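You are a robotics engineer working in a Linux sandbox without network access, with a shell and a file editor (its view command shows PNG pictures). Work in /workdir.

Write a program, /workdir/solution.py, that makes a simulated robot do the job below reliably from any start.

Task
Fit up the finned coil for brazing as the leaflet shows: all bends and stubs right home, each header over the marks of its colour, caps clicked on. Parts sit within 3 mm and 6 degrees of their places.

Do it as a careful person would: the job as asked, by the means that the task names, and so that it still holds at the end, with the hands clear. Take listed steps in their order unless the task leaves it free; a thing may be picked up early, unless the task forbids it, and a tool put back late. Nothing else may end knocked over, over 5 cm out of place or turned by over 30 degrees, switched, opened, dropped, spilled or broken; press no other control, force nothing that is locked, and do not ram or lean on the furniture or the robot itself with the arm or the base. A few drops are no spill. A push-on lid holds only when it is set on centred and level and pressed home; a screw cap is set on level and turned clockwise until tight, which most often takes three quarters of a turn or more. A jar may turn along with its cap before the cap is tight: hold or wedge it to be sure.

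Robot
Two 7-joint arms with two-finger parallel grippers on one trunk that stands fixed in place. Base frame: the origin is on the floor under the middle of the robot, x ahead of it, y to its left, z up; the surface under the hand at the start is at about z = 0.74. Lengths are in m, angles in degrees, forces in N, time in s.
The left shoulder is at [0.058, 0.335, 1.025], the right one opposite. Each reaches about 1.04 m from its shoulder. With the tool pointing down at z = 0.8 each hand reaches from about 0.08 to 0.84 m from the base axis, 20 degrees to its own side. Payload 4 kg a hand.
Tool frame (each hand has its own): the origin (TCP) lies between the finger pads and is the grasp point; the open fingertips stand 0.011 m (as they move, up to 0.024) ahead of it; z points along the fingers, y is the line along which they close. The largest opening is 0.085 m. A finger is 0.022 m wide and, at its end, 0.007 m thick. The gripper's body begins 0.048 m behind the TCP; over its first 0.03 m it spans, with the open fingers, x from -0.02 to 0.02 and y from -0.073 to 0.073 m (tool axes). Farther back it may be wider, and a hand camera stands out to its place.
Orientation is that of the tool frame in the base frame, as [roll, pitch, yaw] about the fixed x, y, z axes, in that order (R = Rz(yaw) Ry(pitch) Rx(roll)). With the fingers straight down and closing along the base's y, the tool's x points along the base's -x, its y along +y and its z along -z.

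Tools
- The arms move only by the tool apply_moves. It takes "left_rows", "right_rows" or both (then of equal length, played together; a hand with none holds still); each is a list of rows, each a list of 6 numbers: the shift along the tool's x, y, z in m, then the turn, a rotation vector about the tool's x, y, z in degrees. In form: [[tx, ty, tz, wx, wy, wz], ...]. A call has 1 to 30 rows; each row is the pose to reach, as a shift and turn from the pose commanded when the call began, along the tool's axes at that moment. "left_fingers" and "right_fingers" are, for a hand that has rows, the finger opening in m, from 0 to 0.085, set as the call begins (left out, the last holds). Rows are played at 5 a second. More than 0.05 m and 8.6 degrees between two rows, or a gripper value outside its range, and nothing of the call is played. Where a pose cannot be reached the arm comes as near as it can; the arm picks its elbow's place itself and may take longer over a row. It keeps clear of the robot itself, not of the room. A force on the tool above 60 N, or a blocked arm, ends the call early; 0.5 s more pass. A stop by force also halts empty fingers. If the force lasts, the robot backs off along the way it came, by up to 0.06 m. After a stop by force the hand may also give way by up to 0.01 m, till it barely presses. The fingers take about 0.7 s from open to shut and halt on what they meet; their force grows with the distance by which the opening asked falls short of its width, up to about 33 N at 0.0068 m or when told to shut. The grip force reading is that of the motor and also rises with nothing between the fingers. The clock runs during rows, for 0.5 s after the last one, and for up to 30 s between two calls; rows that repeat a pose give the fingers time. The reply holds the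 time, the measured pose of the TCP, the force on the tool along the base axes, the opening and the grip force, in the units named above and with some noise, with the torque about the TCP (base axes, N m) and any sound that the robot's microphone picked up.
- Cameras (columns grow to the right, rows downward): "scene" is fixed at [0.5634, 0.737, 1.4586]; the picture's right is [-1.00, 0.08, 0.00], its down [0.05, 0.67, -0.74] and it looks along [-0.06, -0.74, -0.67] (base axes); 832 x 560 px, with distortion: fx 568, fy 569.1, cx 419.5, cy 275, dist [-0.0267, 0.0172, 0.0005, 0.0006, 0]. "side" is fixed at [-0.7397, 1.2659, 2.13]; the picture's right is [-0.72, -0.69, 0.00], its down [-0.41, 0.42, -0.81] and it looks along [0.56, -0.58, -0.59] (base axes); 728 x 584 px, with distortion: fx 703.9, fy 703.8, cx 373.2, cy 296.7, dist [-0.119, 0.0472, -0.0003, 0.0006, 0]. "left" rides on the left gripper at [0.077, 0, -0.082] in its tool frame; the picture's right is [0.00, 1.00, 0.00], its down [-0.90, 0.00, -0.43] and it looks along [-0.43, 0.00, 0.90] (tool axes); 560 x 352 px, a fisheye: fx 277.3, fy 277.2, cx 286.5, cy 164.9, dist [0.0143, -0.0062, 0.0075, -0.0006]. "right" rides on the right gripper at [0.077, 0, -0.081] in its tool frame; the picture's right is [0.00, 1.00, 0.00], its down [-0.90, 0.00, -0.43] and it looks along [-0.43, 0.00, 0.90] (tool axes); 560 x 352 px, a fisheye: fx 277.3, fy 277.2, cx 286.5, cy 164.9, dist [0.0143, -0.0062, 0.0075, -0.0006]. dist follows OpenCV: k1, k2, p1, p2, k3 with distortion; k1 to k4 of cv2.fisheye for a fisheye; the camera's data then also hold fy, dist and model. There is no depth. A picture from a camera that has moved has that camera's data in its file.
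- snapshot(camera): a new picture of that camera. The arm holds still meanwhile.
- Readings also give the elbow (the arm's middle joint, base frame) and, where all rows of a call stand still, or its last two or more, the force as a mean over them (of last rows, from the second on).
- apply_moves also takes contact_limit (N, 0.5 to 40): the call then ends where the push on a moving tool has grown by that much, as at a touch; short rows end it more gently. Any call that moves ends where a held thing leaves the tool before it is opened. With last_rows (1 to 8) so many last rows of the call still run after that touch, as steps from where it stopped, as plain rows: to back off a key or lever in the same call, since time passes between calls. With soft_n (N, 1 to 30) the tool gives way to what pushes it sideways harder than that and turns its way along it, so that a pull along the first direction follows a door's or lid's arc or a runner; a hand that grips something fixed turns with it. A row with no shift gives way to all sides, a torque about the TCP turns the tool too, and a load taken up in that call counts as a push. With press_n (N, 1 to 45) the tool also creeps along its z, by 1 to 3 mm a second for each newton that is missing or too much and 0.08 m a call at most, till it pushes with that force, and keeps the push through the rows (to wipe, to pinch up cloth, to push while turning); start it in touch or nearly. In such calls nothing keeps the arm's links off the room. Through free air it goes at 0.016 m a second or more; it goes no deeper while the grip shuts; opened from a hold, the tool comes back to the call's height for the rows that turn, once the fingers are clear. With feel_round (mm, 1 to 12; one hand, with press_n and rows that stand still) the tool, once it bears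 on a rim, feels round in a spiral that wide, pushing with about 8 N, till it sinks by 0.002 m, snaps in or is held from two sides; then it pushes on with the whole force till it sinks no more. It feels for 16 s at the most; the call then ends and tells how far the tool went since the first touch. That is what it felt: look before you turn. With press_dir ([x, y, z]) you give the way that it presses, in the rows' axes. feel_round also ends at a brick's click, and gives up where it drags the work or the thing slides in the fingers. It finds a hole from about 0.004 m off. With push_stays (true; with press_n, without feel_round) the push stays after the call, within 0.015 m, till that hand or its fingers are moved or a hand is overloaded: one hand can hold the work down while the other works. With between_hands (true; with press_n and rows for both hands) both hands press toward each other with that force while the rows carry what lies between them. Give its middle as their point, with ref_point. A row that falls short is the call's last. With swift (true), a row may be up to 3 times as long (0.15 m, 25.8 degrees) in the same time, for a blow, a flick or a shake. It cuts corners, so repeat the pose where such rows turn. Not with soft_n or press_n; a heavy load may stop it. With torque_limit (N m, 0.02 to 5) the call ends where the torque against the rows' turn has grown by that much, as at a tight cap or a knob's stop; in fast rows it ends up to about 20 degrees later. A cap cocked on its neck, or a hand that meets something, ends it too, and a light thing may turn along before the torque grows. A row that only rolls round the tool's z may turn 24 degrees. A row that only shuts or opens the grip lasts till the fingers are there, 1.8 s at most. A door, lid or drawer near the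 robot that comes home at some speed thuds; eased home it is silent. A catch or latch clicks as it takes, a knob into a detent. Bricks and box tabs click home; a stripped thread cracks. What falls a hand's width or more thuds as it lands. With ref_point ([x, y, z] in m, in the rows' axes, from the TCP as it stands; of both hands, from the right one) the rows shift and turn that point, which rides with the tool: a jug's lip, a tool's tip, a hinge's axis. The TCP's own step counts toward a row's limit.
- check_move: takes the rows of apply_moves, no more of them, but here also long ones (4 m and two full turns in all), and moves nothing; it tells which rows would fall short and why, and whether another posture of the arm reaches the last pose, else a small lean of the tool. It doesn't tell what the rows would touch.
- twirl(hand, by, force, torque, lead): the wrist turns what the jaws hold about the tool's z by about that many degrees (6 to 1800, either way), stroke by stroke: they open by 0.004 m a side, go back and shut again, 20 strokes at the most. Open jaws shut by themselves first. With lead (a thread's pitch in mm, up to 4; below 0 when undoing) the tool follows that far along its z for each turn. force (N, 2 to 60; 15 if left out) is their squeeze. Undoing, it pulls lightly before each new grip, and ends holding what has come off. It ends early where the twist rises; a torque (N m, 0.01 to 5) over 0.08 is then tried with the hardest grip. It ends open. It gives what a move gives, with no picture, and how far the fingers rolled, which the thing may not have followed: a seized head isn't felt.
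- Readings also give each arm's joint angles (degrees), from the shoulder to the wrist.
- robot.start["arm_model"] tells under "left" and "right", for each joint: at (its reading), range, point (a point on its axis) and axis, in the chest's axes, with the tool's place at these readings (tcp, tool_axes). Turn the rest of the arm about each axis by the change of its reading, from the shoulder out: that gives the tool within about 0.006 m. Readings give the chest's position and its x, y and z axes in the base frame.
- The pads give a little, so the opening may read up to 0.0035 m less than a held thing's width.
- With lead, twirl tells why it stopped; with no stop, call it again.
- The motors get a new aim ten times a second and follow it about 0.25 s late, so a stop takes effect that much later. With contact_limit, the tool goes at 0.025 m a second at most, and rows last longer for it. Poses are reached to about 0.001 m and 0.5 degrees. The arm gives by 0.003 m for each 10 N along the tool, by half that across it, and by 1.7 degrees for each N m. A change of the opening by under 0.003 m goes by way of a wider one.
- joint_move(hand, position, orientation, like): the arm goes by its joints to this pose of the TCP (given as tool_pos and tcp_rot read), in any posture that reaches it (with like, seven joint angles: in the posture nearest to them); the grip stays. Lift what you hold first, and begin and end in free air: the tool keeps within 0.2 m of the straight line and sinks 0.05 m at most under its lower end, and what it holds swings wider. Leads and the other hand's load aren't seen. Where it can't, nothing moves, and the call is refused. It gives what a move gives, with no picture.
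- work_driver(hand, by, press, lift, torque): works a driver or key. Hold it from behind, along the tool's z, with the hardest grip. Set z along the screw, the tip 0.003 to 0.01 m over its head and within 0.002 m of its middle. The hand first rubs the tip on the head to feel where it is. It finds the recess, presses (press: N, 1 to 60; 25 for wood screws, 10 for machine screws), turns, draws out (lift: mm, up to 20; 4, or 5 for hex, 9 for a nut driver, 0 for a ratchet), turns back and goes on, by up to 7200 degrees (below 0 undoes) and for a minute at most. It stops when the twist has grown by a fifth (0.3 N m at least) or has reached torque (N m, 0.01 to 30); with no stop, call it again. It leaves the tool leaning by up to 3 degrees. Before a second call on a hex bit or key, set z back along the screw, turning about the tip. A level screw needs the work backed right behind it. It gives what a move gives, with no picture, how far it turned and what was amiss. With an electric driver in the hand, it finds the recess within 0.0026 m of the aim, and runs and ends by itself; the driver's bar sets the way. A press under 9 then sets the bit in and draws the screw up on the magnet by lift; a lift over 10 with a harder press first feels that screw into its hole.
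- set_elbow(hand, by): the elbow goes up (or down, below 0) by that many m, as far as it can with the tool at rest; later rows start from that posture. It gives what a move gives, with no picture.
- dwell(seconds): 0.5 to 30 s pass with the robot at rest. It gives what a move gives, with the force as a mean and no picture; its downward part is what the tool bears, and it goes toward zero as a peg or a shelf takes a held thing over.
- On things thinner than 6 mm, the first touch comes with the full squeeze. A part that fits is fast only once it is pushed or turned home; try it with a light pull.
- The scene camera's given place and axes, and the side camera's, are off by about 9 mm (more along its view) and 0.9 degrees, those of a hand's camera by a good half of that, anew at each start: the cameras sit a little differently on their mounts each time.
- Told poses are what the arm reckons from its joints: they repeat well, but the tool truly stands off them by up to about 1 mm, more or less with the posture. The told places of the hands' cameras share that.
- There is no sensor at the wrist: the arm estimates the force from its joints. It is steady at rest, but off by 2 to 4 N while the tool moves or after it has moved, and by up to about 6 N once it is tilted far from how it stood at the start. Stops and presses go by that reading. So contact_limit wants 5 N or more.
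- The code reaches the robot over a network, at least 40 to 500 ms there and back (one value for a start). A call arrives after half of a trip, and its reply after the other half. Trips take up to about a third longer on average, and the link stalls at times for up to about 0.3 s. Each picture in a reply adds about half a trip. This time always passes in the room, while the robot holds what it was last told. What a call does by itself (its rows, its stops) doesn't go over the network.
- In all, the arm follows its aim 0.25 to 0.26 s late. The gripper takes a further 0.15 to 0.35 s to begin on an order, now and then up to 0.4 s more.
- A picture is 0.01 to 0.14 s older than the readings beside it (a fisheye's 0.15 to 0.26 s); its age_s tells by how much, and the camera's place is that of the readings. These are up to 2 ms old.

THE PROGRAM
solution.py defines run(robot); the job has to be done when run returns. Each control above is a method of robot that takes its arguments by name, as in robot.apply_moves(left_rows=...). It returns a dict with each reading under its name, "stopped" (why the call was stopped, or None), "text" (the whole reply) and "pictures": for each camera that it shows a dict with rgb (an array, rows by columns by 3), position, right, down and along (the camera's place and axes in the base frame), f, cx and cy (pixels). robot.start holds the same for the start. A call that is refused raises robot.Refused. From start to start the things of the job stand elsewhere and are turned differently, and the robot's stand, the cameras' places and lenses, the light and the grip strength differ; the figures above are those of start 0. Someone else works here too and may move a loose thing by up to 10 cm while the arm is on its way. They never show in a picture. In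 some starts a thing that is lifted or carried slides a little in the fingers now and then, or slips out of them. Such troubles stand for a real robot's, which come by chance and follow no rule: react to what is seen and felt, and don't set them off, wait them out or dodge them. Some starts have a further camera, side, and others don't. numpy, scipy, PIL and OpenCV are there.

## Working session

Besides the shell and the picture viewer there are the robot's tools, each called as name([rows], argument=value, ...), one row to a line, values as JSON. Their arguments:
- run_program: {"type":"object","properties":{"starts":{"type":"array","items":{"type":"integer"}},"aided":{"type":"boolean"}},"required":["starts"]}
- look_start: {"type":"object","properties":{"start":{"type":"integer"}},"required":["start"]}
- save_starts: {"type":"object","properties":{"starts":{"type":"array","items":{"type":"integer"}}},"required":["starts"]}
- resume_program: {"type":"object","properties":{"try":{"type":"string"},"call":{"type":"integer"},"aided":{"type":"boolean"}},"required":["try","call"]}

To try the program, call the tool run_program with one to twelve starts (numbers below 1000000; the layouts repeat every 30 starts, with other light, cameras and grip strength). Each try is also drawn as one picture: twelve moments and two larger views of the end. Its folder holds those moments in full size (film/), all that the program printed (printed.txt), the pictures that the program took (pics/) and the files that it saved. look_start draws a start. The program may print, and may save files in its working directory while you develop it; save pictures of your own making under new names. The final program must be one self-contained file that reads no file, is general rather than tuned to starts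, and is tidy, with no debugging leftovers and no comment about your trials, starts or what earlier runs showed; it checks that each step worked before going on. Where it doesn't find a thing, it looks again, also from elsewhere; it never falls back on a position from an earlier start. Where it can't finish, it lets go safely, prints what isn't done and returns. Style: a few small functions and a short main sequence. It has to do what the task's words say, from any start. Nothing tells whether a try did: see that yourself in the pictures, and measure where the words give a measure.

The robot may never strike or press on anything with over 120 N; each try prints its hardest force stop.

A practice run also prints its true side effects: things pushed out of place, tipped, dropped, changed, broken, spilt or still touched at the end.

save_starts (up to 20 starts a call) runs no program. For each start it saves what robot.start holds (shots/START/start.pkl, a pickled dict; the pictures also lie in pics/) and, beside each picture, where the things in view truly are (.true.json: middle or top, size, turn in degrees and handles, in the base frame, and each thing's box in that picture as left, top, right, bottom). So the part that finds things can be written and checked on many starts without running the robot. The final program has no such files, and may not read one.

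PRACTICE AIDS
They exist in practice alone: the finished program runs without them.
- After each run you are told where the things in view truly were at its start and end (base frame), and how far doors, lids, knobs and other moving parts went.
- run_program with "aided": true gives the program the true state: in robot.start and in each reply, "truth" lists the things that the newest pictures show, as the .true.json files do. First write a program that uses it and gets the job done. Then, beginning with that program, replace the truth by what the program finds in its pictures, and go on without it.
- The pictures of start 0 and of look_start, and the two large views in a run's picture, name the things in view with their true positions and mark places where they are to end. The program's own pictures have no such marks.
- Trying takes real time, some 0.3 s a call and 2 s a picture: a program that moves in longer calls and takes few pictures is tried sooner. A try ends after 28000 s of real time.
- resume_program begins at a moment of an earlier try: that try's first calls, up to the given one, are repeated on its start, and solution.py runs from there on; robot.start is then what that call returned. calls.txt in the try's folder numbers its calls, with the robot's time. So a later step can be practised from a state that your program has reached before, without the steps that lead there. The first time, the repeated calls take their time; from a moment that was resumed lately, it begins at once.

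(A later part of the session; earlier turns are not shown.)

```bash
cd /workdir && cat src/d_find.py src/e_arm.py src/f_plan.py
```

```text
# ---------------------------------------------------------------- finding things

AREA = np.array([0.14, -0.72]), np.array([0.94, 0.64])
FLAT = (0.01, 0.01, 1e-5, 1e-5, 1e-5, 0.1)
LEVEL = (0.006, 0.006, 0.006, 1e-5, 1e-5, 0.15)
STEADY = (0.002, 0.002, 1e-5, 1e-5, 1e-5, 0.005)
NEAR = (0.002, 0.002, 0.0005, 0.01, 0.01, 0.05)
SEATED = (0.0007, 0.0007, 0.006, 0.02, 0.02, 0.01)
FREE = (0.006, 0.006, 0.006, 0.15, 0.15, 0.15)


def close_to(views, spot, reach):
    return [view for view in views if np.linalg.norm(view.camera[:2, 3] - spot) < reach]


def best_views(views, points, count=8):
    """The views that see the most of these points from closest by."""
    return sorted(views, key=lambda view: -view.sees(points)[0].sum() / np.linalg.norm(view.camera[:3, 3] - points[0]))[:count]


def find_coil(views):
    """The coil's pose, roughly, from its pale plate, its sockets and its marks."""
    field = Field(views, (*AREA[0], PLATE), (*AREA[1], PLATE), 0.005)
    marks = [np.vstack([socket(*place) + 0.015 * ring(UP, 6) for place in places]) for places in (RED_MARKS, BLUE_MARKS)]
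    template = np.r_[weighed(fill((-0.175, -0.095, 0), (0.175, 0.095, 0), 0.051), PALE, 1), weighed(SOCKET_PLACES, PALE, -0.7),
                     weighed(shell((-0.205, -0.122, 0), (0.205, 0.122, 0), 0.03), PALE, -0.7), weighed(marks[0], RED, 0.5), weighed(marks[1], BLUE, 0.5)]
    return raised(field.locate('coil', template, range(0, 360, 3), field.patches(PALE, 0.4), 0.25), RIMS - PLATE)


def calibrate(views, coil):
    """Corrects the cameras' mounts on the grid of sockets and their colours on the bare plate."""
    mounts = list({id(view.mount): view.mount for view in views}.values())
    coil = fit(close_to(views, coil[:2, 3], 0.4), SOCKETS, coil, FLAT, (8, 8, 6, 4, 3, 3), mounts)[0]
    plate = carry(coil, fill((-0.125, -0.05, PLATE - RIMS), (0.125, 0.05, PLATE - RIMS), 0.0501))
    for mount in mounts:
        own = [view for view in views if view.mount is mount]
        white = np.median(np.vstack([view.rgb[view.sees(plate)[1]] for view in own]), axis=0)
        own[0].gain *= np.clip(white[1] / white, 0.85, 1.15)
    for view in views:
        view.develop()


def find_leaflet(views):
    """The pose of the leaflet's face, from the middle of its lower edge."""
    field = Field(views, (0.3, -0.6, BENCH), (1.15, 0.6, BENCH + 0.28), 0.01)
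    around = fill((0, -0.232, -0.02), (0, 0.232, 0.22), 0.03)
    template = np.r_[weighed(fill((0, -0.2, 0.012), (0, 0.2, 0.2), 0.04), PALE, 1),
                     weighed(around[(abs(around[:, 1]) > 0.23) | (around[:, 2] < 0)], PALE, -1)]
    return field.locate('leaflet', template, range(-45, 46, 3), fill((0.4, -0.35, BENCH), (1.0, 0.35, BENCH), 0.01), 0.2, LEAFLET_LEAN)


def find_trays(views):
    """Yields points that cover the slate trays and the racks on them."""
    field = Field(views, (*AREA[0], TRAY), (*AREA[1], TRAY), 0.003)
    top, edge, spots = fill(-TRAY_HALF, TRAY_HALF, 0.0014), np.array([0.006, 0.006, 0]), field.patches(SLATE, 0.12)
    for racks in TRAY_RACKS:
        wood = np.vstack([fill((x - a, y - b, 0), (x + a, y + b, 0), 0.0014) for x, y, a, b in racks])
        slate = fill(edge - TRAY_HALF, TRAY_HALF - edge, 0.007)
        slate = slate[cKDTree(wood).query(slate)[0] > 0.006]
        template = np.r_[weighed(slate[::7], SLATE, 1), weighed(wood[::len(wood) // 60], SLATE, -0.7),
                         weighed(shell(-TRAY_HALF - edge, TRAY_HALF + edge, 0.025), SLATE, -0.7)]
        pose = field.locate('tray', template, np.arange(0, 360, 1.5), spots, 0.1)
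        spots = spots[np.linalg.norm(spots - pose[:3, 3], axis=1) > 0.2]
        yield carry(pose, np.r_[top, wood + (RACK - TRAY) * UP])


def find_wall(views, start):
    """The y of the bench's end at the wall: the clearest step in colour to the right of start."""
    ys, steps = np.arange(-0.8, start, 0.003), []
    points = lattice(np.arange(0.4, 0.85, 0.01), ys, [BENCH])
    for view in views:
        tones, (seen, pixels) = np.ma.masked_all(points.shape), view.sees(points)
        tones[seen] = np.log(view.rgb[pixels] + 4.0)
        tones = tones.reshape(-1, len(ys), 3)
        steps.append(tones[:, 4:] - tones[:, :-4])
    clarity = np.linalg.norm(np.ma.median(np.ma.vstack(steps), axis=0).filled(0), axis=1)
    return ys[clarity.argmax() + 2] if clarity.max() > 0.15 else start - 0.03


def likeness(views, kind, pose):
    points, colour, weight = np.hsplit(kind.template, (3, 4))
    return float(weight[:, 0] @ np.take_along_axis(evidence(views, carry(pose, points)), colour.astype(int), 1)[:, 0])


def evenness(views, pose, height, facing):
    """How evenly lit a cap's end at that height looks, from 0 as for an open one to 1 as for a closed one; a half if unseen."""
    disc, spreads = carry(pose, height * UP + np.vstack([radius * ring(UP, 16) for radius in (0.003, 0.006, 0.009)])), []
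    for view in views:
        seen, pixels = view.sees(disc)
        if seen.all() and facing * unit(view.camera[:3, 3] - disc[0]) @ pose[:3, 2] > 0.15:
            spreads.append(np.ptp(np.percentile(np.log(view.rgb[pixels].sum(1) + 12), (15, 85))))
    return ramp(np.mean(spreads), 0.5, 0.15) if spreads else 0.5


def right_way_round(views, kind, pose, share):
    """A cap's fit, or the one end for end, whichever has its closed end where the pictures show it."""
    fits = (pose, share), fit(views, kind, pose @ frame(CAP_HEIGHT * UP) @ turn('y', 180), FREE, (3, 3))
    return max(fits, key=lambda found: 2 * found[1] + evenness(views, found[0], CAP_HEIGHT, 1) - evenness(views, found[0], 0, -1))


def candidates(kind, scores, poses, spots, count):
    """The best matches that are turned unlike each other."""
    best, starts = scores.max(1), []
    for i in np.argsort(-best)[:(best > 0.6 * best.max()).sum()]:
        if len(starts) < count and all(((poses[i] @ kind.twins) * start)[:, :3, :3].sum((1, 2)).max() < 2.7 for start in starts):
            starts.append(frame(spots[scores[i].argmax()]) @ poses[i])
    return starts


def fit_resting(views, kind, starts, enough):
    """The best fit from the starts, which are tried until one's share is enough. It takes a steady lean where that is all but the same."""
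    fits = []
    for start in starts:
        fits.append(fit(views, kind, start, FREE))
        if fits[-1][1] > enough:
            break
    pose, share = max(fits, key=lambda found: found[1] + likeness(views, kind, found[0]))
    if kind.colour != COPPER:
        pose, share = right_way_round(views, kind, pose, share)
    steady, rival = fit(views, kind, kind.steadied(pose), LEVEL, (3, 3))
    return steady if rival > share or kind.gap(steady, pose) < min(0.003, 0.1 * kind.size) else pose, max(share, rival)


def find_parts(views, wanted, low, high, thorough):
    """Yields up to wanted[kind] parts from the room between two corners, the clearest first.

    A thorough search tries every way in which a part could have come to lie, and is content with less.
    """
    field = Field(views, low, high, 0.004)
    for least, kind in itertools.product((0.5,) if thorough else (0.67, 0.57), KINDS):
        if not wanted[kind]:
            continue
        ways = kind.tumbles if thorough else [turn('x', lean) for lean in (*kind.leans, 30, 60)]
        poses = np.array([turn('z', yaw) @ way @ frame(-kind.heart) for way in ways for yaw in range(0, 360, 12)])
        spots = field.spots(kind.colour, 4000 if thorough else 20000)
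        scores, misses = field.match(kind.template, poses, spots), 0
        while wanted[kind] and misses < 4 and len(spots) and scores.max() > 0.1:
            spot = spots[scores.max(0).argmax()]
            distance = np.linalg.norm(spots - spot, axis=1)
            starts = candidates(kind, scores[:, distance < 0.02], poses, spots[distance < 0.02], 30 if thorough else 4)
            near = best_views(views, carry(starts[0], kind.cores[:, :3]))
            pose, share = fit_resting(near, kind, starts, 1 if thorough else 0.75)
            if share < least or likeness(near, kind, pose) < 0.1:
                scores[:, distance < 0.02], misses = 0, misses + 1
                continue
            wanted[kind] -= 1
            yield Part(kind, pose, sure=share > 0.6 and pose[2, 2] > 0.9999 and kind.colour == COPPER)
            if wanted.total():
                views = [view.past(parts=[Part(kind, pose)]) for view in views]
                field.renew(close_to(views, spot[:2], 0.6), spot[:2], kind.size + 0.04)
                scores[:, distance < 0.11] = field.match(kind.template, poses, spots[distance < 0.11])


# ---------------------------------------------------------------- moving

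HOVER, BACK_OFF = 0.055, frame(-0.03 * UP)


class Terrain:
    """How high things stand over each cell of the bench, widened by a small and by a generous margin, and the wall's y."""
    LOW, CELL, SHAPE = np.array([0.0, -0.9]), 0.002, (600, 900)

    def __init__(self, ground, wall, solids=()):
        self.heights, self.wall = np.full(self.SHAPE, ground, np.float32), wall
        for points in solids:
            np.maximum.at(self.heights, self.cells(points), np.float32(points[:, 2]))
        self.tight, self.loose = (cv2.dilate(self.heights, cv2.getStructuringElement(cv2.MORPH_ELLIPSE, (n, n))) for n in (5, 13))

    @classmethod
    def cells(cls, points):
        cells = np.clip(((points[..., :2] - cls.LOW) / cls.CELL).round().astype(int), 0, np.subtract(cls.SHAPE, 1))
        return cells[..., 0], cells[..., 1]

    def clearances(self, poses, points):
        """How far points that ride on each pose stay over things, with the small and with the generous margin."""
        points = carry(poses, points)
        return [(points[..., 2] - heights[self.cells(points)]).min(-1) for heights in (self.tight, self.loose)]

    def leeway(self, poses, points):
        """How far they stay off the wall, and off the window sill that stands out of it."""
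        points = carry(poses, points)
        return (points[..., 1] - self.wall - 0.01 - 0.04 * ramp(points[..., 2], 1.04, 1.08)).min(-1)


def downwards(x, y, z, heading):
    """The tool pose with the fingers straight down."""
    return frame((x, y, z)) @ turn('z', heading) @ DOWN


class Arm:
    """One arm. It travels by its joints with the elbow up, which keeps the elbow off the wall."""
    UPPER, FORE, HAND = 0.4208, 0.3143, 0.31

    def __init__(self, robot, name, side):
        self.robot, self.name, self.side = robot, name, side
        self.shoulder, self.rest = np.array([0.058, 0.335 * side, 1.025]), downwards(0.28, 0.36 * side, 1.1, 120 * side)
        self.mount, self.gain = np.zeros(6), np.ones(3)
        self.load, self.source, self.shut, self.clicked = None, None, False, False
        self.read(robot.start)

    def read(self, reply):
        """Takes in a reply. Returns whether its call was stopped."""
        self.pose = frame(reply[f'{self.name}_tool_pos']) @ turn('xyz', reply[f'{self.name}_tcp_rot'])
        self.opening = reply[f'{self.name}_grip_width']
        self.clicked |= 'snap' in str(reply.get('heard'))
        return bool(reply['stopped'])

    def play(self, poses, fingers=None, **options):
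        if fingers is not None:
            options[f'{self.name}_fingers'] = float(fingers)
        rows = [(untwist(np.linalg.inv(self.pose) @ pose) * np.repeat((1, 180 / np.pi), 3)).tolist() for pose in poses]
        return self.read(self.robot.apply_moves(**{f'{self.name}_rows': rows}, **options))

    def move(self, pose, step=0.035, **options):
        """Goes to the pose in a straight line."""
        way = np.r_[pose[:3, 3] - self.pose[:3, 3], untwist(pose @ np.linalg.inv(self.pose))[3:]]
        count = min(int(max(np.linalg.norm(way[:3]) / step, np.linalg.norm(way[3:]) / np.radians(7.5))) + 1, 30)
        return self.play([nudged(self.pose, way * (i + 1) / count) for i in range(count)], **options)

    def settle(self, pose):
        """Goes to a pose close by as exactly as it can."""
        for _ in range(4):
            if self.move(pose) or (abs(untwist(np.linalg.inv(pose) @ self.pose)) < np.repeat((0.0005, 0.007), 3)).all():
                return

    def hop(self, pose):
        """Goes to the pose by the joints."""
        like = np.insert(self.joints(pose) * (-self.side, 1, 1, self.side, 1, self.side), 2, 0)
        angles = Rotation.from_matrix(pose[:3, :3]).as_euler('xyz', degrees=True)
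        return self.read(self.robot.joint_move(hand=self.name, position=pose[:3, 3].tolist(), orientation=angles.tolist(), like=like.tolist()))

    def grip(self, opening):
        self.shut = opening == 0
        self.play([self.pose], opening)

    def release(self):
        """Opens, backs away along the fingers and rises."""
        self.grip(min(self.opening + GAP, 0.085))
        self.load, back = None, self.pose @ BACK_OFF
        self.play([self.pose @ frame(-0.012 * UP), back, back, raised(back, 0.012), raised(back, 0.03)])

    def lower(self, pose, force):
        """Comes straight down towards the pose until it bears on something. Returns how high over the pose that is."""
        if self.pose[2, 3] < pose[2, 3] + 0.04:
            self.move(raised(self.pose, pose[2, 3] + 0.04 - self.pose[2, 3]), 0.01)
        self.settle(raised(pose, 0.04))
        self.move(raised(pose, -0.015), 0.003, contact_limit=force)
        return self.pose[2, 3] - pose[2, 3]

    def look(self):
        return View(self.robot.snapshot(camera=self.name)['pictures'][self.name], self.pose, self.opening, self.mount, self.gain)

    def joints(self, poses):
        """For each tool pose: the shoulder's swing and lift, the elbow's fold, and the wrist's sway, bend and roll."""
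        x, y, z = np.moveaxis(poses[..., :3, 3] - self.HAND * poses[..., :3, 2] - self.shoulder, -1, 0)
        fold = np.arccos(np.clip((x * x + y * y + z * z - self.UPPER ** 2 - self.FORE ** 2) / (2 * self.UPPER * self.FORE), -1, 1))
        swing = np.arctan2(y, x)
        lift = np.arctan2(np.hypot(x, y), z) - np.arctan2(self.FORE * np.sin(fold), self.UPPER + self.FORE * np.cos(fold))
        hinge = np.stack([-np.sin(swing), np.cos(swing), 0 * swing], -1)
        forearm = np.cross(hinge, UP) * np.sin(lift + fold)[..., None] + UP * np.cos(lift + fold)[..., None]
        wrist = np.stack([np.cross(hinge, forearm), hinge, forearm], -2) @ poses[..., :3, :3]
        sway, roll = np.arctan2(wrist[..., 1, 2], wrist[..., 0, 2]), np.arctan2(-wrist[..., 2, 1], wrist[..., 2, 0])
        return np.degrees(np.stack([swing, lift, fold, sway, np.arccos(np.clip(wrist[..., 2, 2], -1, 1)), roll], -1))

    def tool_pose(self, swing, lift, fold, sway, bend, roll):
        return (frame(self.shoulder) @ turn('ZY', (swing, lift)) @ frame(self.UPPER * UP) @ turn('y', fold) @ frame(self.FORE * UP)
                @ turn('ZYZ', (sway, bend, roll + 180)) @ frame(self.HAND * UP))

    def strain(self, poses, slack=0):
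        """What it costs the arm to take each pose; infinite where it can't. slack widens its joints' ranges."""
        angles = self.joints(poses)
        apart = np.linalg.norm(poses[..., :2, 3] - 0.15 * poses[..., :2, 2] - self.rest[:2, 3] * (1, -1), axis=-1) > 0.24
        able = apart & ((angles + slack > (-90, -15, 19, -100, 15, -166)) & (angles - slack < (90, 90, 139, 100, 111, 166))).all(-1)
        cost = 1.5 * ramp(angles[..., 2], 50, 19) + 2 * ramp(abs(angles[..., 5]), 120, 166) + ramp(abs(angles[..., 3]), 30, 100)
        return np.where(able, cost + 12 * ramp(poses[..., 2, 2], -0.65, -0.3), np.inf)

    def route(self, goal, terrain, opening):
        """Stations that lead over everything, from above the tool to above the goal; None if there are none.

        Where the plain way is out of reach, it passes closer to things, by shorter hops, and then with the arm drawn in.
        """
        start, end, points = self.joints(self.pose), self.joints(goal), gripper_points(round(max(self.opening, opening), 3))
        if self.load:
            points = np.r_[points, carry(self.load.pose, self.load.kind.skin[::3])]
        for margin, stride, pull in ((1, 4, 0), (1, 4, 0.4), (0, 1, 0), (0, 1, 0.4), (0, 1, 0.8)):
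            hops = int(((abs(end - start) / (3, 3, 4, 5, 5, 15)).max() + 10 * pull) / stride) + 1
            along = np.linspace(0, 1, hops * stride + 1)[:, None]
            angles = start + (end - start) * along
            angles[:, 1:5] += ((10, 95, 0, 75) - angles[:, 1:5]) * pull * np.sin(np.pi * along)
            poses = np.array([self.tool_pose(*row) for row in angles])
            leeway = terrain.leeway(poses, points)
            poses[1:-1, 1, 3] += ndimage.maximum_filter1d(min(0.02, leeway[0], leeway[-1]) - leeway, 2 * stride + 1)[1:-1].clip(0)
            need = ndimage.maximum_filter1d(poses[:, 2, 3] + 0.03 - terrain.clearances(poses, points)[margin], 2 * stride + 1)
            poses[:, 2, 3] = np.maximum(poses[:, 2, 3], np.minimum(np.maximum.accumulate(need), np.maximum.accumulate(need[::-1])[::-1]))
            if np.isfinite(self.strain(poses[1:], 4)).all() and self.joints(poses[0])[2] > 10:
                return poses[::stride]
        return None

    def travel(self, goal, terrain, opening=None):
        """Lifts, goes over everything and comes down to the goal."""
        stations = self.route(goal, terrain, opening or 0)
        if stations is None:
            raise Trouble(f'the {self.name} arm has no clear way')
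        stopped = self.move(stations[0], fingers=opening) or any(map(self.hop, stations[1:])) or self.move(goal)
        if stopped or np.linalg.norm(self.pose[:3, 3] - goal[:3, 3]) > 0.015:
            raise Trouble(f'the {self.name} arm was held up, or lost its load', self.pose[:3, 3])


# ---------------------------------------------------------------- planning

Move = collections.namedtuple('Move', 'cost arm part start grasp width goal direct')
NO_MOVE = Move(np.inf, *[None] * 7)


def tool_costs(arms, tools, width, terrain, give=0.003):
    """What it costs each arm to come down to each tool pose with open fingers; infinite where it can't.

    The hand may seem to sink into things by up to give. Wide fingers also need room on their way in.
    """
    costs = np.array([arm.strain(tools) + arm.strain(raised(tools, HOVER)) for arm in arms])
    able, points = np.isfinite(costs).any(0), gripper_points(round(width + GAP, 3))
    if width > 0.03:
        points = np.r_[points, gripper_points(0.03, True) - 0.005 * UP]
    (tight, loose), leeway = terrain.clearances(tools[able], points), terrain.leeway(raised(tools[able] @ BACK_OFF, 0.03), points[::5])
    costs[:, able] += np.where((tight > -give) & (leeway > 0), 3000 * (0.001 - tight).clip(0) + 3 * (loose < 0), np.inf)
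    return costs


def stage_costs(arms, stages, grasps, terrain, whim, give=0.003):
    """The costs by stage, arm, grasp and pose; a stage is a choice of poses for the part. whim varies them from try to try."""
    return np.stack([tool_costs(arms, stages @ grasp, width, terrain, give) + cost + whim * np.random.random()
                     for grasp, width, cost in grasps], 1).transpose(2, 0, 1, 3)


def first_move(arms, part, stages, grasps, costs):
    """The first move of the cheapest way from the first stage to the second, maybe by others."""
    legs = costs.min(3)[:, None] + costs.min(3) + 8
    total, ahead = dijkstra(legs.min((2, 3)), indices=1, return_predecessors=True)
    if np.isinf(total[0]):
        return NO_MOVE
    arm, grasp = np.unravel_index(legs[0, ahead[0]].argmin(), legs.shape[2:])
    start, end = (stages[i, costs[i, arm, grasp].argmin()] for i in (0, ahead[0]))
    return Move(total[0], arms[arm], part, start, *grasps[grasp][:2], end, ahead[0] == 1)


def plan(arms, part, goal, terrain, spots=(), whim=0):
    """The first move towards the goal. The part may be set down on one of the spots, to be gripped anew.

    A grip that closes along the line of its two feet lets it swivel, so that is a poor one to fit it with.
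    """
    kind = part.kind
    stages = np.array([part.pose, goal, *kind.rests(spots)])[:, None] @ kind.twins
    costs = stage_costs(arms, stages, kind.grasps, terrain, whim)
    costs[1] += [[15 * abs(grasp[0, 1])] for grasp, _, _ in kind.grasps]
    return first_move(arms, part, stages, kind.grasps, costs)


def pinches_from_above(part, whim):
    """Yields sets of grasps that close level on a stretch of the part as it lies, from any side. One that is aslant turns it."""
    kind = part.kind
    for core, heading, aside in itertools.product(kind.cores[1::3], range(0, 360, 30), (0, -0.007, 0.007)):
        heading += bearing(part.pose[:3, :3] @ core[3:6]) + whim * np.random.uniform(-3, 3)
        place = np.linalg.inv(part.pose) @ frame(carry(part.pose, core[:3])[0]) @ turn('z', heading) @ frame((aside, 0, 0))
        x, y, _ = carry(np.linalg.inv(place), kind.skin).T
        spans = [y[(abs(x) < 0.011) & (abs(y) < reach)] for reach in (0.025, 0.07)]
        for width, middle in {(round(np.ptp(span), 3), (span.min() + span.max()) / 2) for span in spans}:
            cost = 30 * np.linalg.norm(core[:3] - kind.heart) + 300 * abs(aside) + 200 * min(width - 2 * core[6], 0.03)
            if width + GAP < 0.085:
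                yield [(place @ grasp, *rest) for grasp, *rest in pinches((0, middle, 0), 'y', width, (0.006, 0.002), cost=cost)]


def plan_rescue(arms, part, terrain, spots, whim):
    """A move that pinches the part wherever the hand has room, and brings it to one of the spots as it lies."""
    kind, options = part.kind, []
    for grasps in pinches_from_above(part, whim):
        poses, widths, costs = map(np.array, zip(*grasps))
        costs += tool_costs(arms, part.pose @ poses, widths[0], terrain, 0.012).min(0) + whim * np.random.random(len(costs))
        options += [option for option in zip(costs, grasps) if np.isfinite(option[0])]
    options.sort(key=lambda option: option[0])
    grasps = kind.usable([grasp for _, grasp in options[:200]], np.outer((0, 0.015, 0.03), part.pose[2, :3]))[:60]
    if not grasps:
        return NO_MOVE
    goals = [frame((*spot, 0)) @ kind.lowered(turn('z', yaw) @ part.pose, BENCH) for spot in spots for yaw in range(0, 360, 45)]
    stages = np.array([[part.pose] * len(goals), goals])
    return first_move(arms, part, stages, grasps, stage_costs(arms, stages, grasps, terrain, whim, 0.012))._replace(direct=False)
```

```bash
cd /workdir && cat src/g_job.py src/z_dev.py
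```

```text
# ---------------------------------------------------------------- the job

# Where the right hand looks from (x, y, heading); the left one mirrors it.
SURVEY = ((0.25, -0.08, -60), (0.28, -0.28, -60), (0.45, -0.30, -60), (0.50, -0.05, -20), (0.60, -0.10, -120), (0.45, -0.30, -120),
          (0.65, -0.20, -150), (0.65, -0.30, -195), (0.55, 0.0, -210), (0.60, -0.30, -245), (0.45, -0.30, -270), (0.32, -0.15, -190))
# The shifts with which a part is tried again on its seat.
PROBES = (0 * UP, *0.0025 * ring(UP, 6), *0.0047 * ring(UP, 10), 0 * UP)
ROUNDS = 14


def feel_in(arm, home):
    """Lowers the held part onto its seat. Returns whether it has sunk past the rims.

    A part that stops high may have missed or may have slid in the fingers, so the rims' height is then felt with the part itself.
    """
    height = arm.lower(home, 10)
    if height < SOCKET_DEPTH / 2 or arm.clicked:
        return True
    sunk = max(height, arm.lower(home @ frame((0, 0.008, 0)), 8)) - SOCKET_DEPTH / 2
    if any(arm.lower(frame(shift) @ home, 10) < sunk or arm.clicked for shift in PROBES):
        return True
    arm.play([arm.pose] * 4, press_n=12, press_dir=(-arm.pose[2, :3]).tolist(), feel_round=11)
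    return arm.pose[2, 3] - home[2, 3] < sunk or arm.clicked


def push_home(arm, kind):
    """Pushes the gripped part right down. Returns whether that is done, which for a cap takes a click."""
    for force in (20, 32):
        arm.move(raised(arm.pose, -force / 1000), 0.002, contact_limit=force)
        if kind.colour == COPPER or arm.clicked:
            return True
    return False


class Job:
    """What is known of the bench, and the steps that work on it. whim grows with each trouble and varies the next try."""

    def __init__(self, robot):
        self.arms = Arm(robot, 'right', -1), Arm(robot, 'left', 1)
        self.ground, self.wall, self.bare = 1.0, -0.45, np.zeros((0, 2))
        self.coil, self.boxes, self.parts, self.whim = None, [], [], 0

    @property
    def filled(self):
        return [part.seat for part in self.parts if part.seat]

    @property
    def empty(self):
        return [seat for seat in SEATS if seat not in self.filled]

    def in_seat(self, seat):
        return Part(seat.kind, self.coil @ seat.pose, seat, sure=True)

    def covered(self, part):
        return any(other.covers(part) for other in self.parts)

    def terrain(self, but=None):
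        if self.coil is None:
            return Terrain(self.ground, self.wall)
        solids = [carry(part.pose, part.kind.skin) for part in self.parts if part is not but]
        return Terrain(self.ground, self.wall, [carry(self.coil, COIL_TOP), *solids])

    def screened(self, views, but=None):
        """The views, blind wherever something known shows."""
        known = [Part(SOCKETS, self.coil)] + [part for part in self.parts if part is not but]
        return [view.past(self.boxes, known) for view in views]

    def stand_by(self):
        """Takes both arms from wherever they stand, high over the bench, to their resting places."""
        for arm in self.arms:
            arm.move(raised(arm.pose, 1.12 - arm.pose[2, 3]))
            arm.hop(arm.rest)

    def park(self, but=None):
        for arm in self.arms:
            if arm is not but and np.linalg.norm(arm.pose - arm.rest) > 0.05:
                arm.travel(arm.rest, self.terrain(), 0.085)

    def look_from(self, arm, choices):
        """Yields a view for each list of poses, from the first of them that the arm can take."""
        self.park(but=arm)
        terrain = self.terrain()
        for poses in map(np.array, choices):
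            poses[:, 2, 3] += np.maximum(0, 0.03 - terrain.clearances(poses, gripper_points(0.085))[1])
            able = np.isfinite(arm.strain(poses, 3)) & (poses[:, 2, 3] < 1.1) & (terrain.leeway(poses, gripper_points(0.085)) > 0)
            for pose in poses[able]:
                if arm.route(pose, terrain, 0.085) is not None:
                    arm.travel(pose, terrain, 0.085)
                    yield arm.look()
                    break

    def look_round(self, point):
        """Views of a point from all sides."""
        leans = sorted(itertools.product((0, -15, 15, -30, 30), repeat=2), key=np.linalg.norm)
        return list(self.look_from(self.arms[int(point[1] > 0)], [
            [frame(point) @ turn('xy', lean) @ downwards(0, 0, 0.105, heading) @ frame((0.045, 0, 0)) @ turn('y', -18) for lean in leans]
            for heading in range(36, 360, 72)]))

    def survey(self, place=None):
        """Looks over the whole bench, and closely at the place, and finds everything anew."""
        views = []
        if self.coil is None:
            self.stand_by()
        for arm in self.arms:
            stops = SURVEY + np.random.uniform(-1, 1, (len(SURVEY), 3)) * (0.02, 0.02, 10) * min(self.whim, 2)
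            views += self.look_from(arm, [[downwards(x, y, 1.05, heading)] for x, y, heading in stops * (1, -arm.side, -arm.side)])
        if place is not None:
            views += self.look_round(np.r_[place[:2], RIMS])
        self.find_work(views)
        self.check_seats([view.past(self.boxes) for view in views])
        wanted = collections.Counter(seat.kind for seat in SEATS) - collections.Counter(part.kind for part in self.parts)
        for top, thorough in ((PLATE, False), (RIMS + 0.1, True)):
            if wanted.total():
                self.parts += find_parts(self.screened(views), wanted, (*AREA[0], BENCH), (*AREA[1], top), thorough)
        self.map_ground(self.screened(views))

    def find_work(self, views):
        coil = find_coil(views)
        if self.coil is None:
            calibrate(views, coil)
        self.coil = fit(close_to(views, coil[:2, 3], 0.3), assembly(*self.filled), coil, FLAT, (8, 6, 4, 3, 3))[0]
        self.boxes = [(self.coil, *COIL_BOX)]
        self.boxes.append((find_leaflet([view.past(self.boxes) for view in views]), *LEAFLET_BOX))

    def home_share(self, views, seat):
        """The share of a part's outline that shows in the seat; none if the part stands off it."""
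        pose, others = self.coil @ seat.pose, assembly(*[other for other in self.filled if other is not seat])
        views = [view.among(others, self.coil) for view in close_to(views, pose[:2, 3], 0.3)]
        found, share = fit(views, seat.kind, pose, SEATED, (5, 3, 3))
        return share if seat.kind.gap(pose, found) < 0.004 else 0

    def check_seats(self, views):
        """Keeps the fitted parts that are still home, and notes a part that has fallen into the next seat."""
        self.parts = [self.in_seat(seat) for seat in self.filled]
        for part in self.parts[::-1]:
            if not self.covered(part) and self.home_share(views, part.seat) < 0.35:
                self.parts.remove(part)
        self.parts += [Part(seat.kind, self.coil @ seat.pose, sure=True) for seat in self.empty[:1] if self.home_share(views, seat) > 0.65]

    def map_ground(self, views):
        """Maps the trays, the leaflet, the wall, and spots that are sure to lie on the bench."""
        trays, leaflet = list(find_trays(views)), carry(self.boxes[1][0], LEAFLET_ROOM)
        known = np.vstack([*trays, carry(self.coil, COIL_TOP), leaflet[leaflet[:, 2] < TRAY]])[:, :2]
        self.wall = find_wall(views, min(known[:, 1].min() - 0.02, -0.42))
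        self.ground = Terrain(BENCH, self.wall, [*trays, leaflet]).heights
        self.bare = fill((known[:, 0].min() + 0.04, self.wall + 0.12), known.max(0) - 0.05, 0.01)

    def free_spots(self, part):
        """Spots of the bench, well apart, with room for the part; two in easy reach of each arm."""
        room = ndimage.distance_transform_edt(self.terrain(but=part).heights < BENCH + 0.001)[Terrain.cells(self.bare)] * Terrain.CELL
        roomy, spots = room > np.linalg.norm((part.kind.skin - part.kind.heart)[:, :2], axis=1).max() + 0.006, []
        comfort = 10 * np.minimum(room, (self.bare[:, 1] - self.wall) / 2).clip(0, 0.1) + 0.1 * self.whim * np.random.random(len(room))
        for arm in self.arms * 2:
            worth = 2 * roomy + comfort - ramp(np.linalg.norm(self.bare - arm.shoulder[:2], axis=1), 0.58, 0.72)
            spots.append(self.bare[(worth - sum(np.linalg.norm(self.bare - spot, axis=1) < 0.12 for spot in spots)).argmax()])
        return spots

    def inspect(self, part):
        """Finds a loose part anew from close by."""
        views = self.screened(self.look_round(part.heart), but=part)
        low = np.maximum(part.heart - 0.09, (-1, -1, BENCH))
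        found = list(find_parts(views, collections.Counter([part.kind]), low, part.heart + (0.09, 0.09, 0.06), True))
        if not found:
            raise Trouble(f'a {part.kind.name} is not where it was', part.heart)
        part.pose, part.sure = found[0].pose, True

    def plan_for(self, part, seat):
        """The first move of the part to the seat or, failing that, to a free spot."""
        if not part.sure:
            self.inspect(part)
        goal, terrain, spots = self.coil @ seat.pose, self.terrain(but=part), self.free_spots(part)
        if part.kind is seat.kind and not part.seat:
            for stops, limit in (((), 24), (spots, 120)):
                move = plan(self.arms, part, goal, terrain, stops, self.whim)
                if move.cost < limit:
                    return move
        return plan_rescue(self.arms, part, terrain, spots, self.whim)

    def choose(self, seat):
        """The next move towards filling the seat. Parts astray on the coil go first; what is in a part's way is moved aside."""
        goal, loose = self.coil @ seat.pose, [part for part in self.parts if not part.seat]
        parts = [part for part in loose if part.heart[2] > PLATE] or [part for part in loose if part.kind is seat.kind]
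        if not parts:
            raise Trouble(f'no loose {seat.kind.name} is in sight', self.coil[:2, 3] + np.random.uniform(-0.22, 0.22, 2))
        first = min(parts, key=lambda part: (self.covered(part), plan(self.arms, part, goal, self.terrain(but=part)).cost))
        movable = loose + [part for part in self.parts if part.seat and part.kind.colour == COPPER and not self.covered(part)]
        distance = {part: np.linalg.norm(part.heart - first.heart) for part in movable}
        for part in sorted((p for p in movable if distance[p] < 0.1), key=lambda p: (self.covered(p), not p.covers(first), distance[p])):
            move = self.plan_for(part, seat)
            if np.isfinite(move.cost):
                return move
        raise Trouble(f'no grip leads the {first.kind.name} to its place', first.heart)

    def take_hold(self, move):
        """Grips the part where it lies. Returns it, with its pose in the tool's frame."""
        arm, part = move.arm, move.part
        self.park(but=arm)
        closing = (move.start @ move.grasp)[:3, 1]
        back = unit(UP - closing[2] * closing)
        arm.travel(frame(HOVER * back) @ move.start @ move.grasp, self.terrain(), move.width + GAP)
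        pose, share = fit(self.screened([arm.look()], but=part), part.kind, move.start, NEAR, (8, 5, 3, 3))
        if share < 0.45 or part.kind.gap(pose, move.start) > 0.006:
            raise Trouble(f'a {part.kind.name} is not where it was', part.heart)
        arm.settle(frame(0.035 * back) @ pose @ move.grasp)
        arm.move(pose @ move.grasp, 0.005, contact_limit=8)
        arm.grip(0)
        if not (move.width if move.direct else 0.016) - 0.0035 < arm.opening < move.width + 0.006:
            raise Trouble(f'the fingers missed the {part.kind.name}', part.heart)
        held = Part(part.kind, np.linalg.inv(arm.pose) @ pose)
        held.pose[1, 3], arm.source, arm.clicked = np.linalg.inv(move.grasp)[1, 3], arm.pose, False
        return held

    def present(self, move, held):
        """Lifts the held part and carries it over its goal. Returns the tool's pose at that goal."""
        arm, width, tool = move.arm, move.arm.opening, move.goal @ np.linalg.inv(held.pose)
        if arm.move(raised(arm.pose, 0.016), 0.004, contact_limit=14):
            raise Trouble(f'the {held.kind.name} does not come up', move.part.heart)
        self.parts.remove(move.part)
        arm.load = held
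        arm.travel(raised(tool, HOVER), self.terrain())
        if arm.opening < width - 0.0035:
            raise Trouble(f'the {held.kind.name} slipped out', move.goal[:3, 3])
        return tool

    def set_down(self, arm, tool):
        arm.lower(tool, 6)
        self.parts.append(Part(arm.load.kind, arm.pose @ arm.load.pose))
        arm.release()

    def put_aside(self, arm):
        """Sets the held part down on a free spot, upright if it can, or else back where it was taken from."""
        kind, terrain = arm.load.kind, self.terrain()
        stops = (np.array(kind.rests(self.free_spots(arm.load)))[:, None] @ kind.twins).reshape(-1, 4, 4)
        tools = stops @ np.linalg.inv(arm.load.pose)
        costs = tool_costs([arm], tools, arm.opening, terrain)[0] + 5 * tools[:, 2, 2] - 5 * abs(stops[:, 2, 2])
        tools = tools[np.argsort(costs)[:np.isfinite(costs).sum()]]
        tool = next((tool for tool in tools[:40] if arm.route(raised(tool, HOVER), terrain, 0) is not None), arm.source)
        arm.travel(raised(tool, HOVER), terrain)
        self.set_down(arm, tool)

    def insert(self, arm, home):
        """Takes a last look at the coil, puts the held part in and pushes it home."""
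        kind, view = arm.load.kind, arm.look().past(parts=[Part(arm.load.kind, arm.pose @ arm.load.pose)])
        coil, share = fit([view], assembly(*self.filled), self.coil, STEADY, (8, 5, 3, 3))
        if share < 0.3:
            raise Trouble('the coil is not where it was')
        if not (feel_in(arm, coil @ np.linalg.inv(self.coil) @ home) and push_home(arm, kind)):
            raise Trouble(f'the {kind.name} does not go home', home[:3, 3])

    def fill_next(self):
        """Fills the first empty seat, by way of as many moves as that takes."""
        for _ in range(8):
            seat = self.empty[0]
            move = self.choose(seat)
            held = self.take_hold(move)
            if not move.direct:
                self.set_down(move.arm, self.present(move, held))
                continue
            if seat.kind.gap(move.goal, move.start) < 0.003:
                push_home(move.arm, seat.kind)
                self.parts.remove(move.part)
            else:
                self.insert(move.arm, self.present(move, held))
            self.parts.append(self.in_seat(seat))
            return move.arm.release()
        raise Trouble(f'the {seat.kind.name} does not come to rest as it should')

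    def let_go(self):
        """Empties both hands."""
        for arm in self.arms:
            if arm.load and arm.opening > 0.005:
                self.put_aside(arm)
            elif arm.shut:
                arm.release()


def run(robot):
    job, place = Job(robot), None
    for _ in range(ROUNDS):
        try:
            job.let_go()
            job.survey(place)
            if not job.empty:
                break
            for _ in job.empty:
                job.fill_next()
            place = None
        except (Trouble, robot.Refused) as trouble:
            print('Looking again:', trouble)
            place, job.whim = getattr(trouble, 'place', None), min(job.whim + 1, 4)
    with contextlib.suppress(Trouble, robot.Refused):
        job.let_go()
        job.park()
    missing = collections.Counter(seat.kind.name for seat in job.empty)
    print(f'Not fitted: {dict(missing)}' if missing else 'All parts are home.')


# ---- dev logging
import pickle as _pk, time as _time, traceback as _tb
np.set_printoptions(suppress=True,linewidth=200)
_LOG=[]; _EV=[]; _T0=_time.time(); _OUT=open('dev.txt','w')
def _p(*a): print(*a,file=_OUT,flush=True)
def _tag():
    return '/'.join(f.name for f in _tb.extract_stack() if f.name in ('survey','inspect','look_round','take_hold','present','insert','set_down','let_go','home_share'))
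_look=Arm.look
def _mylook(self):
    v=_look(self); v.n=len(_LOG); p=dict(v.lens); p['rgb']=cv2.imencode('.png',p['rgb'])[1]
    _LOG.append((_tag(),self.name,self.pose.copy(),self.opening,p,self.mount,self.gain)); return v
Arm.look=_mylook
_fit=fit
def fit(views,shape,pose,spread,*a,**k):
    P,sh=_fit(views,shape,pose,spread,*a,**k); t=_tag(); who=_tb.extract_stack()[-2].name
    if who in ('take_hold','insert','home_share','find_work'):
        d=np.r_[(P-pose)[:3,3]*1e3,np.degrees(untwist(P@np.linalg.inv(pose))[3:])]
        n=getattr(shape,'name','coil'); _EV.append((who,n,[v.n for v in views],pose,P,sh))
        _p(f'   {who} {n} v{views[0].n if len(views)==1 else "*"} share {sh:.2f} d',np.round(d,1),f'gap {shape.gap(pose,P)*1e3:.1f}' if n!='coil' else '')
    return P,sh
_read=Arm.read
def _myread(self,r):
    out=_read(self,r); who=[f.name for f in _tb.extract_stack()]
    if r.get('stopped') and 'lower' not in who or r.get('heard') or who[-3] in('feel_in','grip') or who[-4]=='push_home':
        _p('     ',r['time_s'],'/'.join(w for w in who if w in('take_hold','present','push_home','insert','set_down','let_go','feel_in','grip','release','settle','travel')),np.round(self.pose[:3,3],4),'F',r[self.name+'_ft_force'],'w',self.opening,(r.get('stopped') or '')[8:75],r.get('heard') or '')
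    _ELB.append(r[self.name+'_elbow'][1]); _CALLS.append((r['time_s'],self.name,self.pose,r[self.name+'_joint angles'],r[self.name+'_elbow'],self.opening,_tag(),who[-2],r.get('truth'),(r[self.name+'_ft_force'],(r.get('stopped') or '')[:90])))
    return out
_ELB=[]; _CALLS=[]; _TRUTH={}
Arm.read=_myread
_choose=Job.choose
def _mychoose(self,seat):
    m=_choose(self,seat); st,en=[np.degrees(np.arccos(-(q@m.grasp)[2,2].clip(-1,1))) for q in (m.start,m.goal)]
    _p(f'seat {SEATS.index(seat)} {m.part.kind.name}{" FITTED" if m.part.seat else ""} {m.arm.name} cost {m.cost:.1f} direct {m.direct} from',np.round(m.start[:3,3],4),f'lean {np.degrees(np.arccos(np.clip(m.start[2,2],-1,1))):.0f} tool lean {st:.0f}/{en:.0f} w {m.width:.3f} home z {(m.goal@m.grasp)[2,3]:.4f} real {_time.time()-_T0:.0f}')
    return m
Job.choose=_mychoose
_survey=Job.survey
def _mysurvey(self,spot=None):
    n=len(_LOG); _survey(self,spot); self.loose=[p for p in self.parts if not p.seat]
    _EV.append(('survey',list(range(n,len(_LOG))),self.coil,self.boxes,[(p.kind.name,p.pose) for p in self.loose],[SEATS.index(s) for s in self.filled]))
    _p(f'SURVEY v{n}-{len(_LOG)-1} filled {len(self.filled)} loose {len(self.loose)} real {_time.time()-_T0:.0f}',[(p.kind.name,np.round(p.pose[:3,3],3).tolist(),round(np.degrees(np.arccos(np.clip(p.pose[2,2],-1,1))))) for p in self.loose if p.pose[2,2]<.999 or len(self.loose)<4 or not p.sure])
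Job.survey=_mysurvey
_inspect=Job.inspect
def _myinspect(self,part):
    n=len(_LOG); P=part.pose; _inspect(self,part); _EV.append(('inspect',part.kind.name,list(range(n,len(_LOG))),P,part.pose,0))
    _p(f'   inspect {part.kind.name} v{n}-{len(_LOG)-1} lean',*[round(np.degrees(np.arccos(np.clip(q[2,2],-1,1)))) for q in (P,part.pose)],f'gap {part.kind.gap(P,part.pose)*1e3:.1f}')
Job.inspect=_myinspect
_lower=Arm.lower
def _mylower(self,pose,force):
    h=_lower(self,pose,force); _p(f'   lower {_tag()} {h*1e3:.1f} off',np.round((self.pose-pose)[:2,3]*1e3,1)); return h
Arm.lower=_mylower
_ti=Trouble.__init__
_TR=[]
class _Stop(Exception): pass
def _myti(self,m,spot=None):
    _ti(self,m,spot); _p('TROUBLE',m,spot,'after v',len(_LOG)-1); _TR.append(m)
    if len(_TR)>=4 and len(set(_TR[-4:]))==1 and 'lost' not in m: raise _Stop(m)
Trouble.__init__=_myti
_run=run
def run(robot):
    _snap=robot.snapshot
    def snap(**k):
        r=_snap(**k); _TRUTH[len(_LOG)]=r.get('truth'); return r
    robot.snapshot=snap
    try: _run(robot)
    except _Stop as e: print('DEV STOP',e)
    finally:
        _pk.dump((_LOG,_EV,_CALLS,_TRUTH),open('log.pkl','wb')); print(f'views {len(_LOG)} real {_time.time()-_T0:.0f} cpu {_time.process_time():.0f} mem {__import__("resource").getrusage(0).ru_maxrss//1024} elbow {min(_ELB):.2f}')
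```

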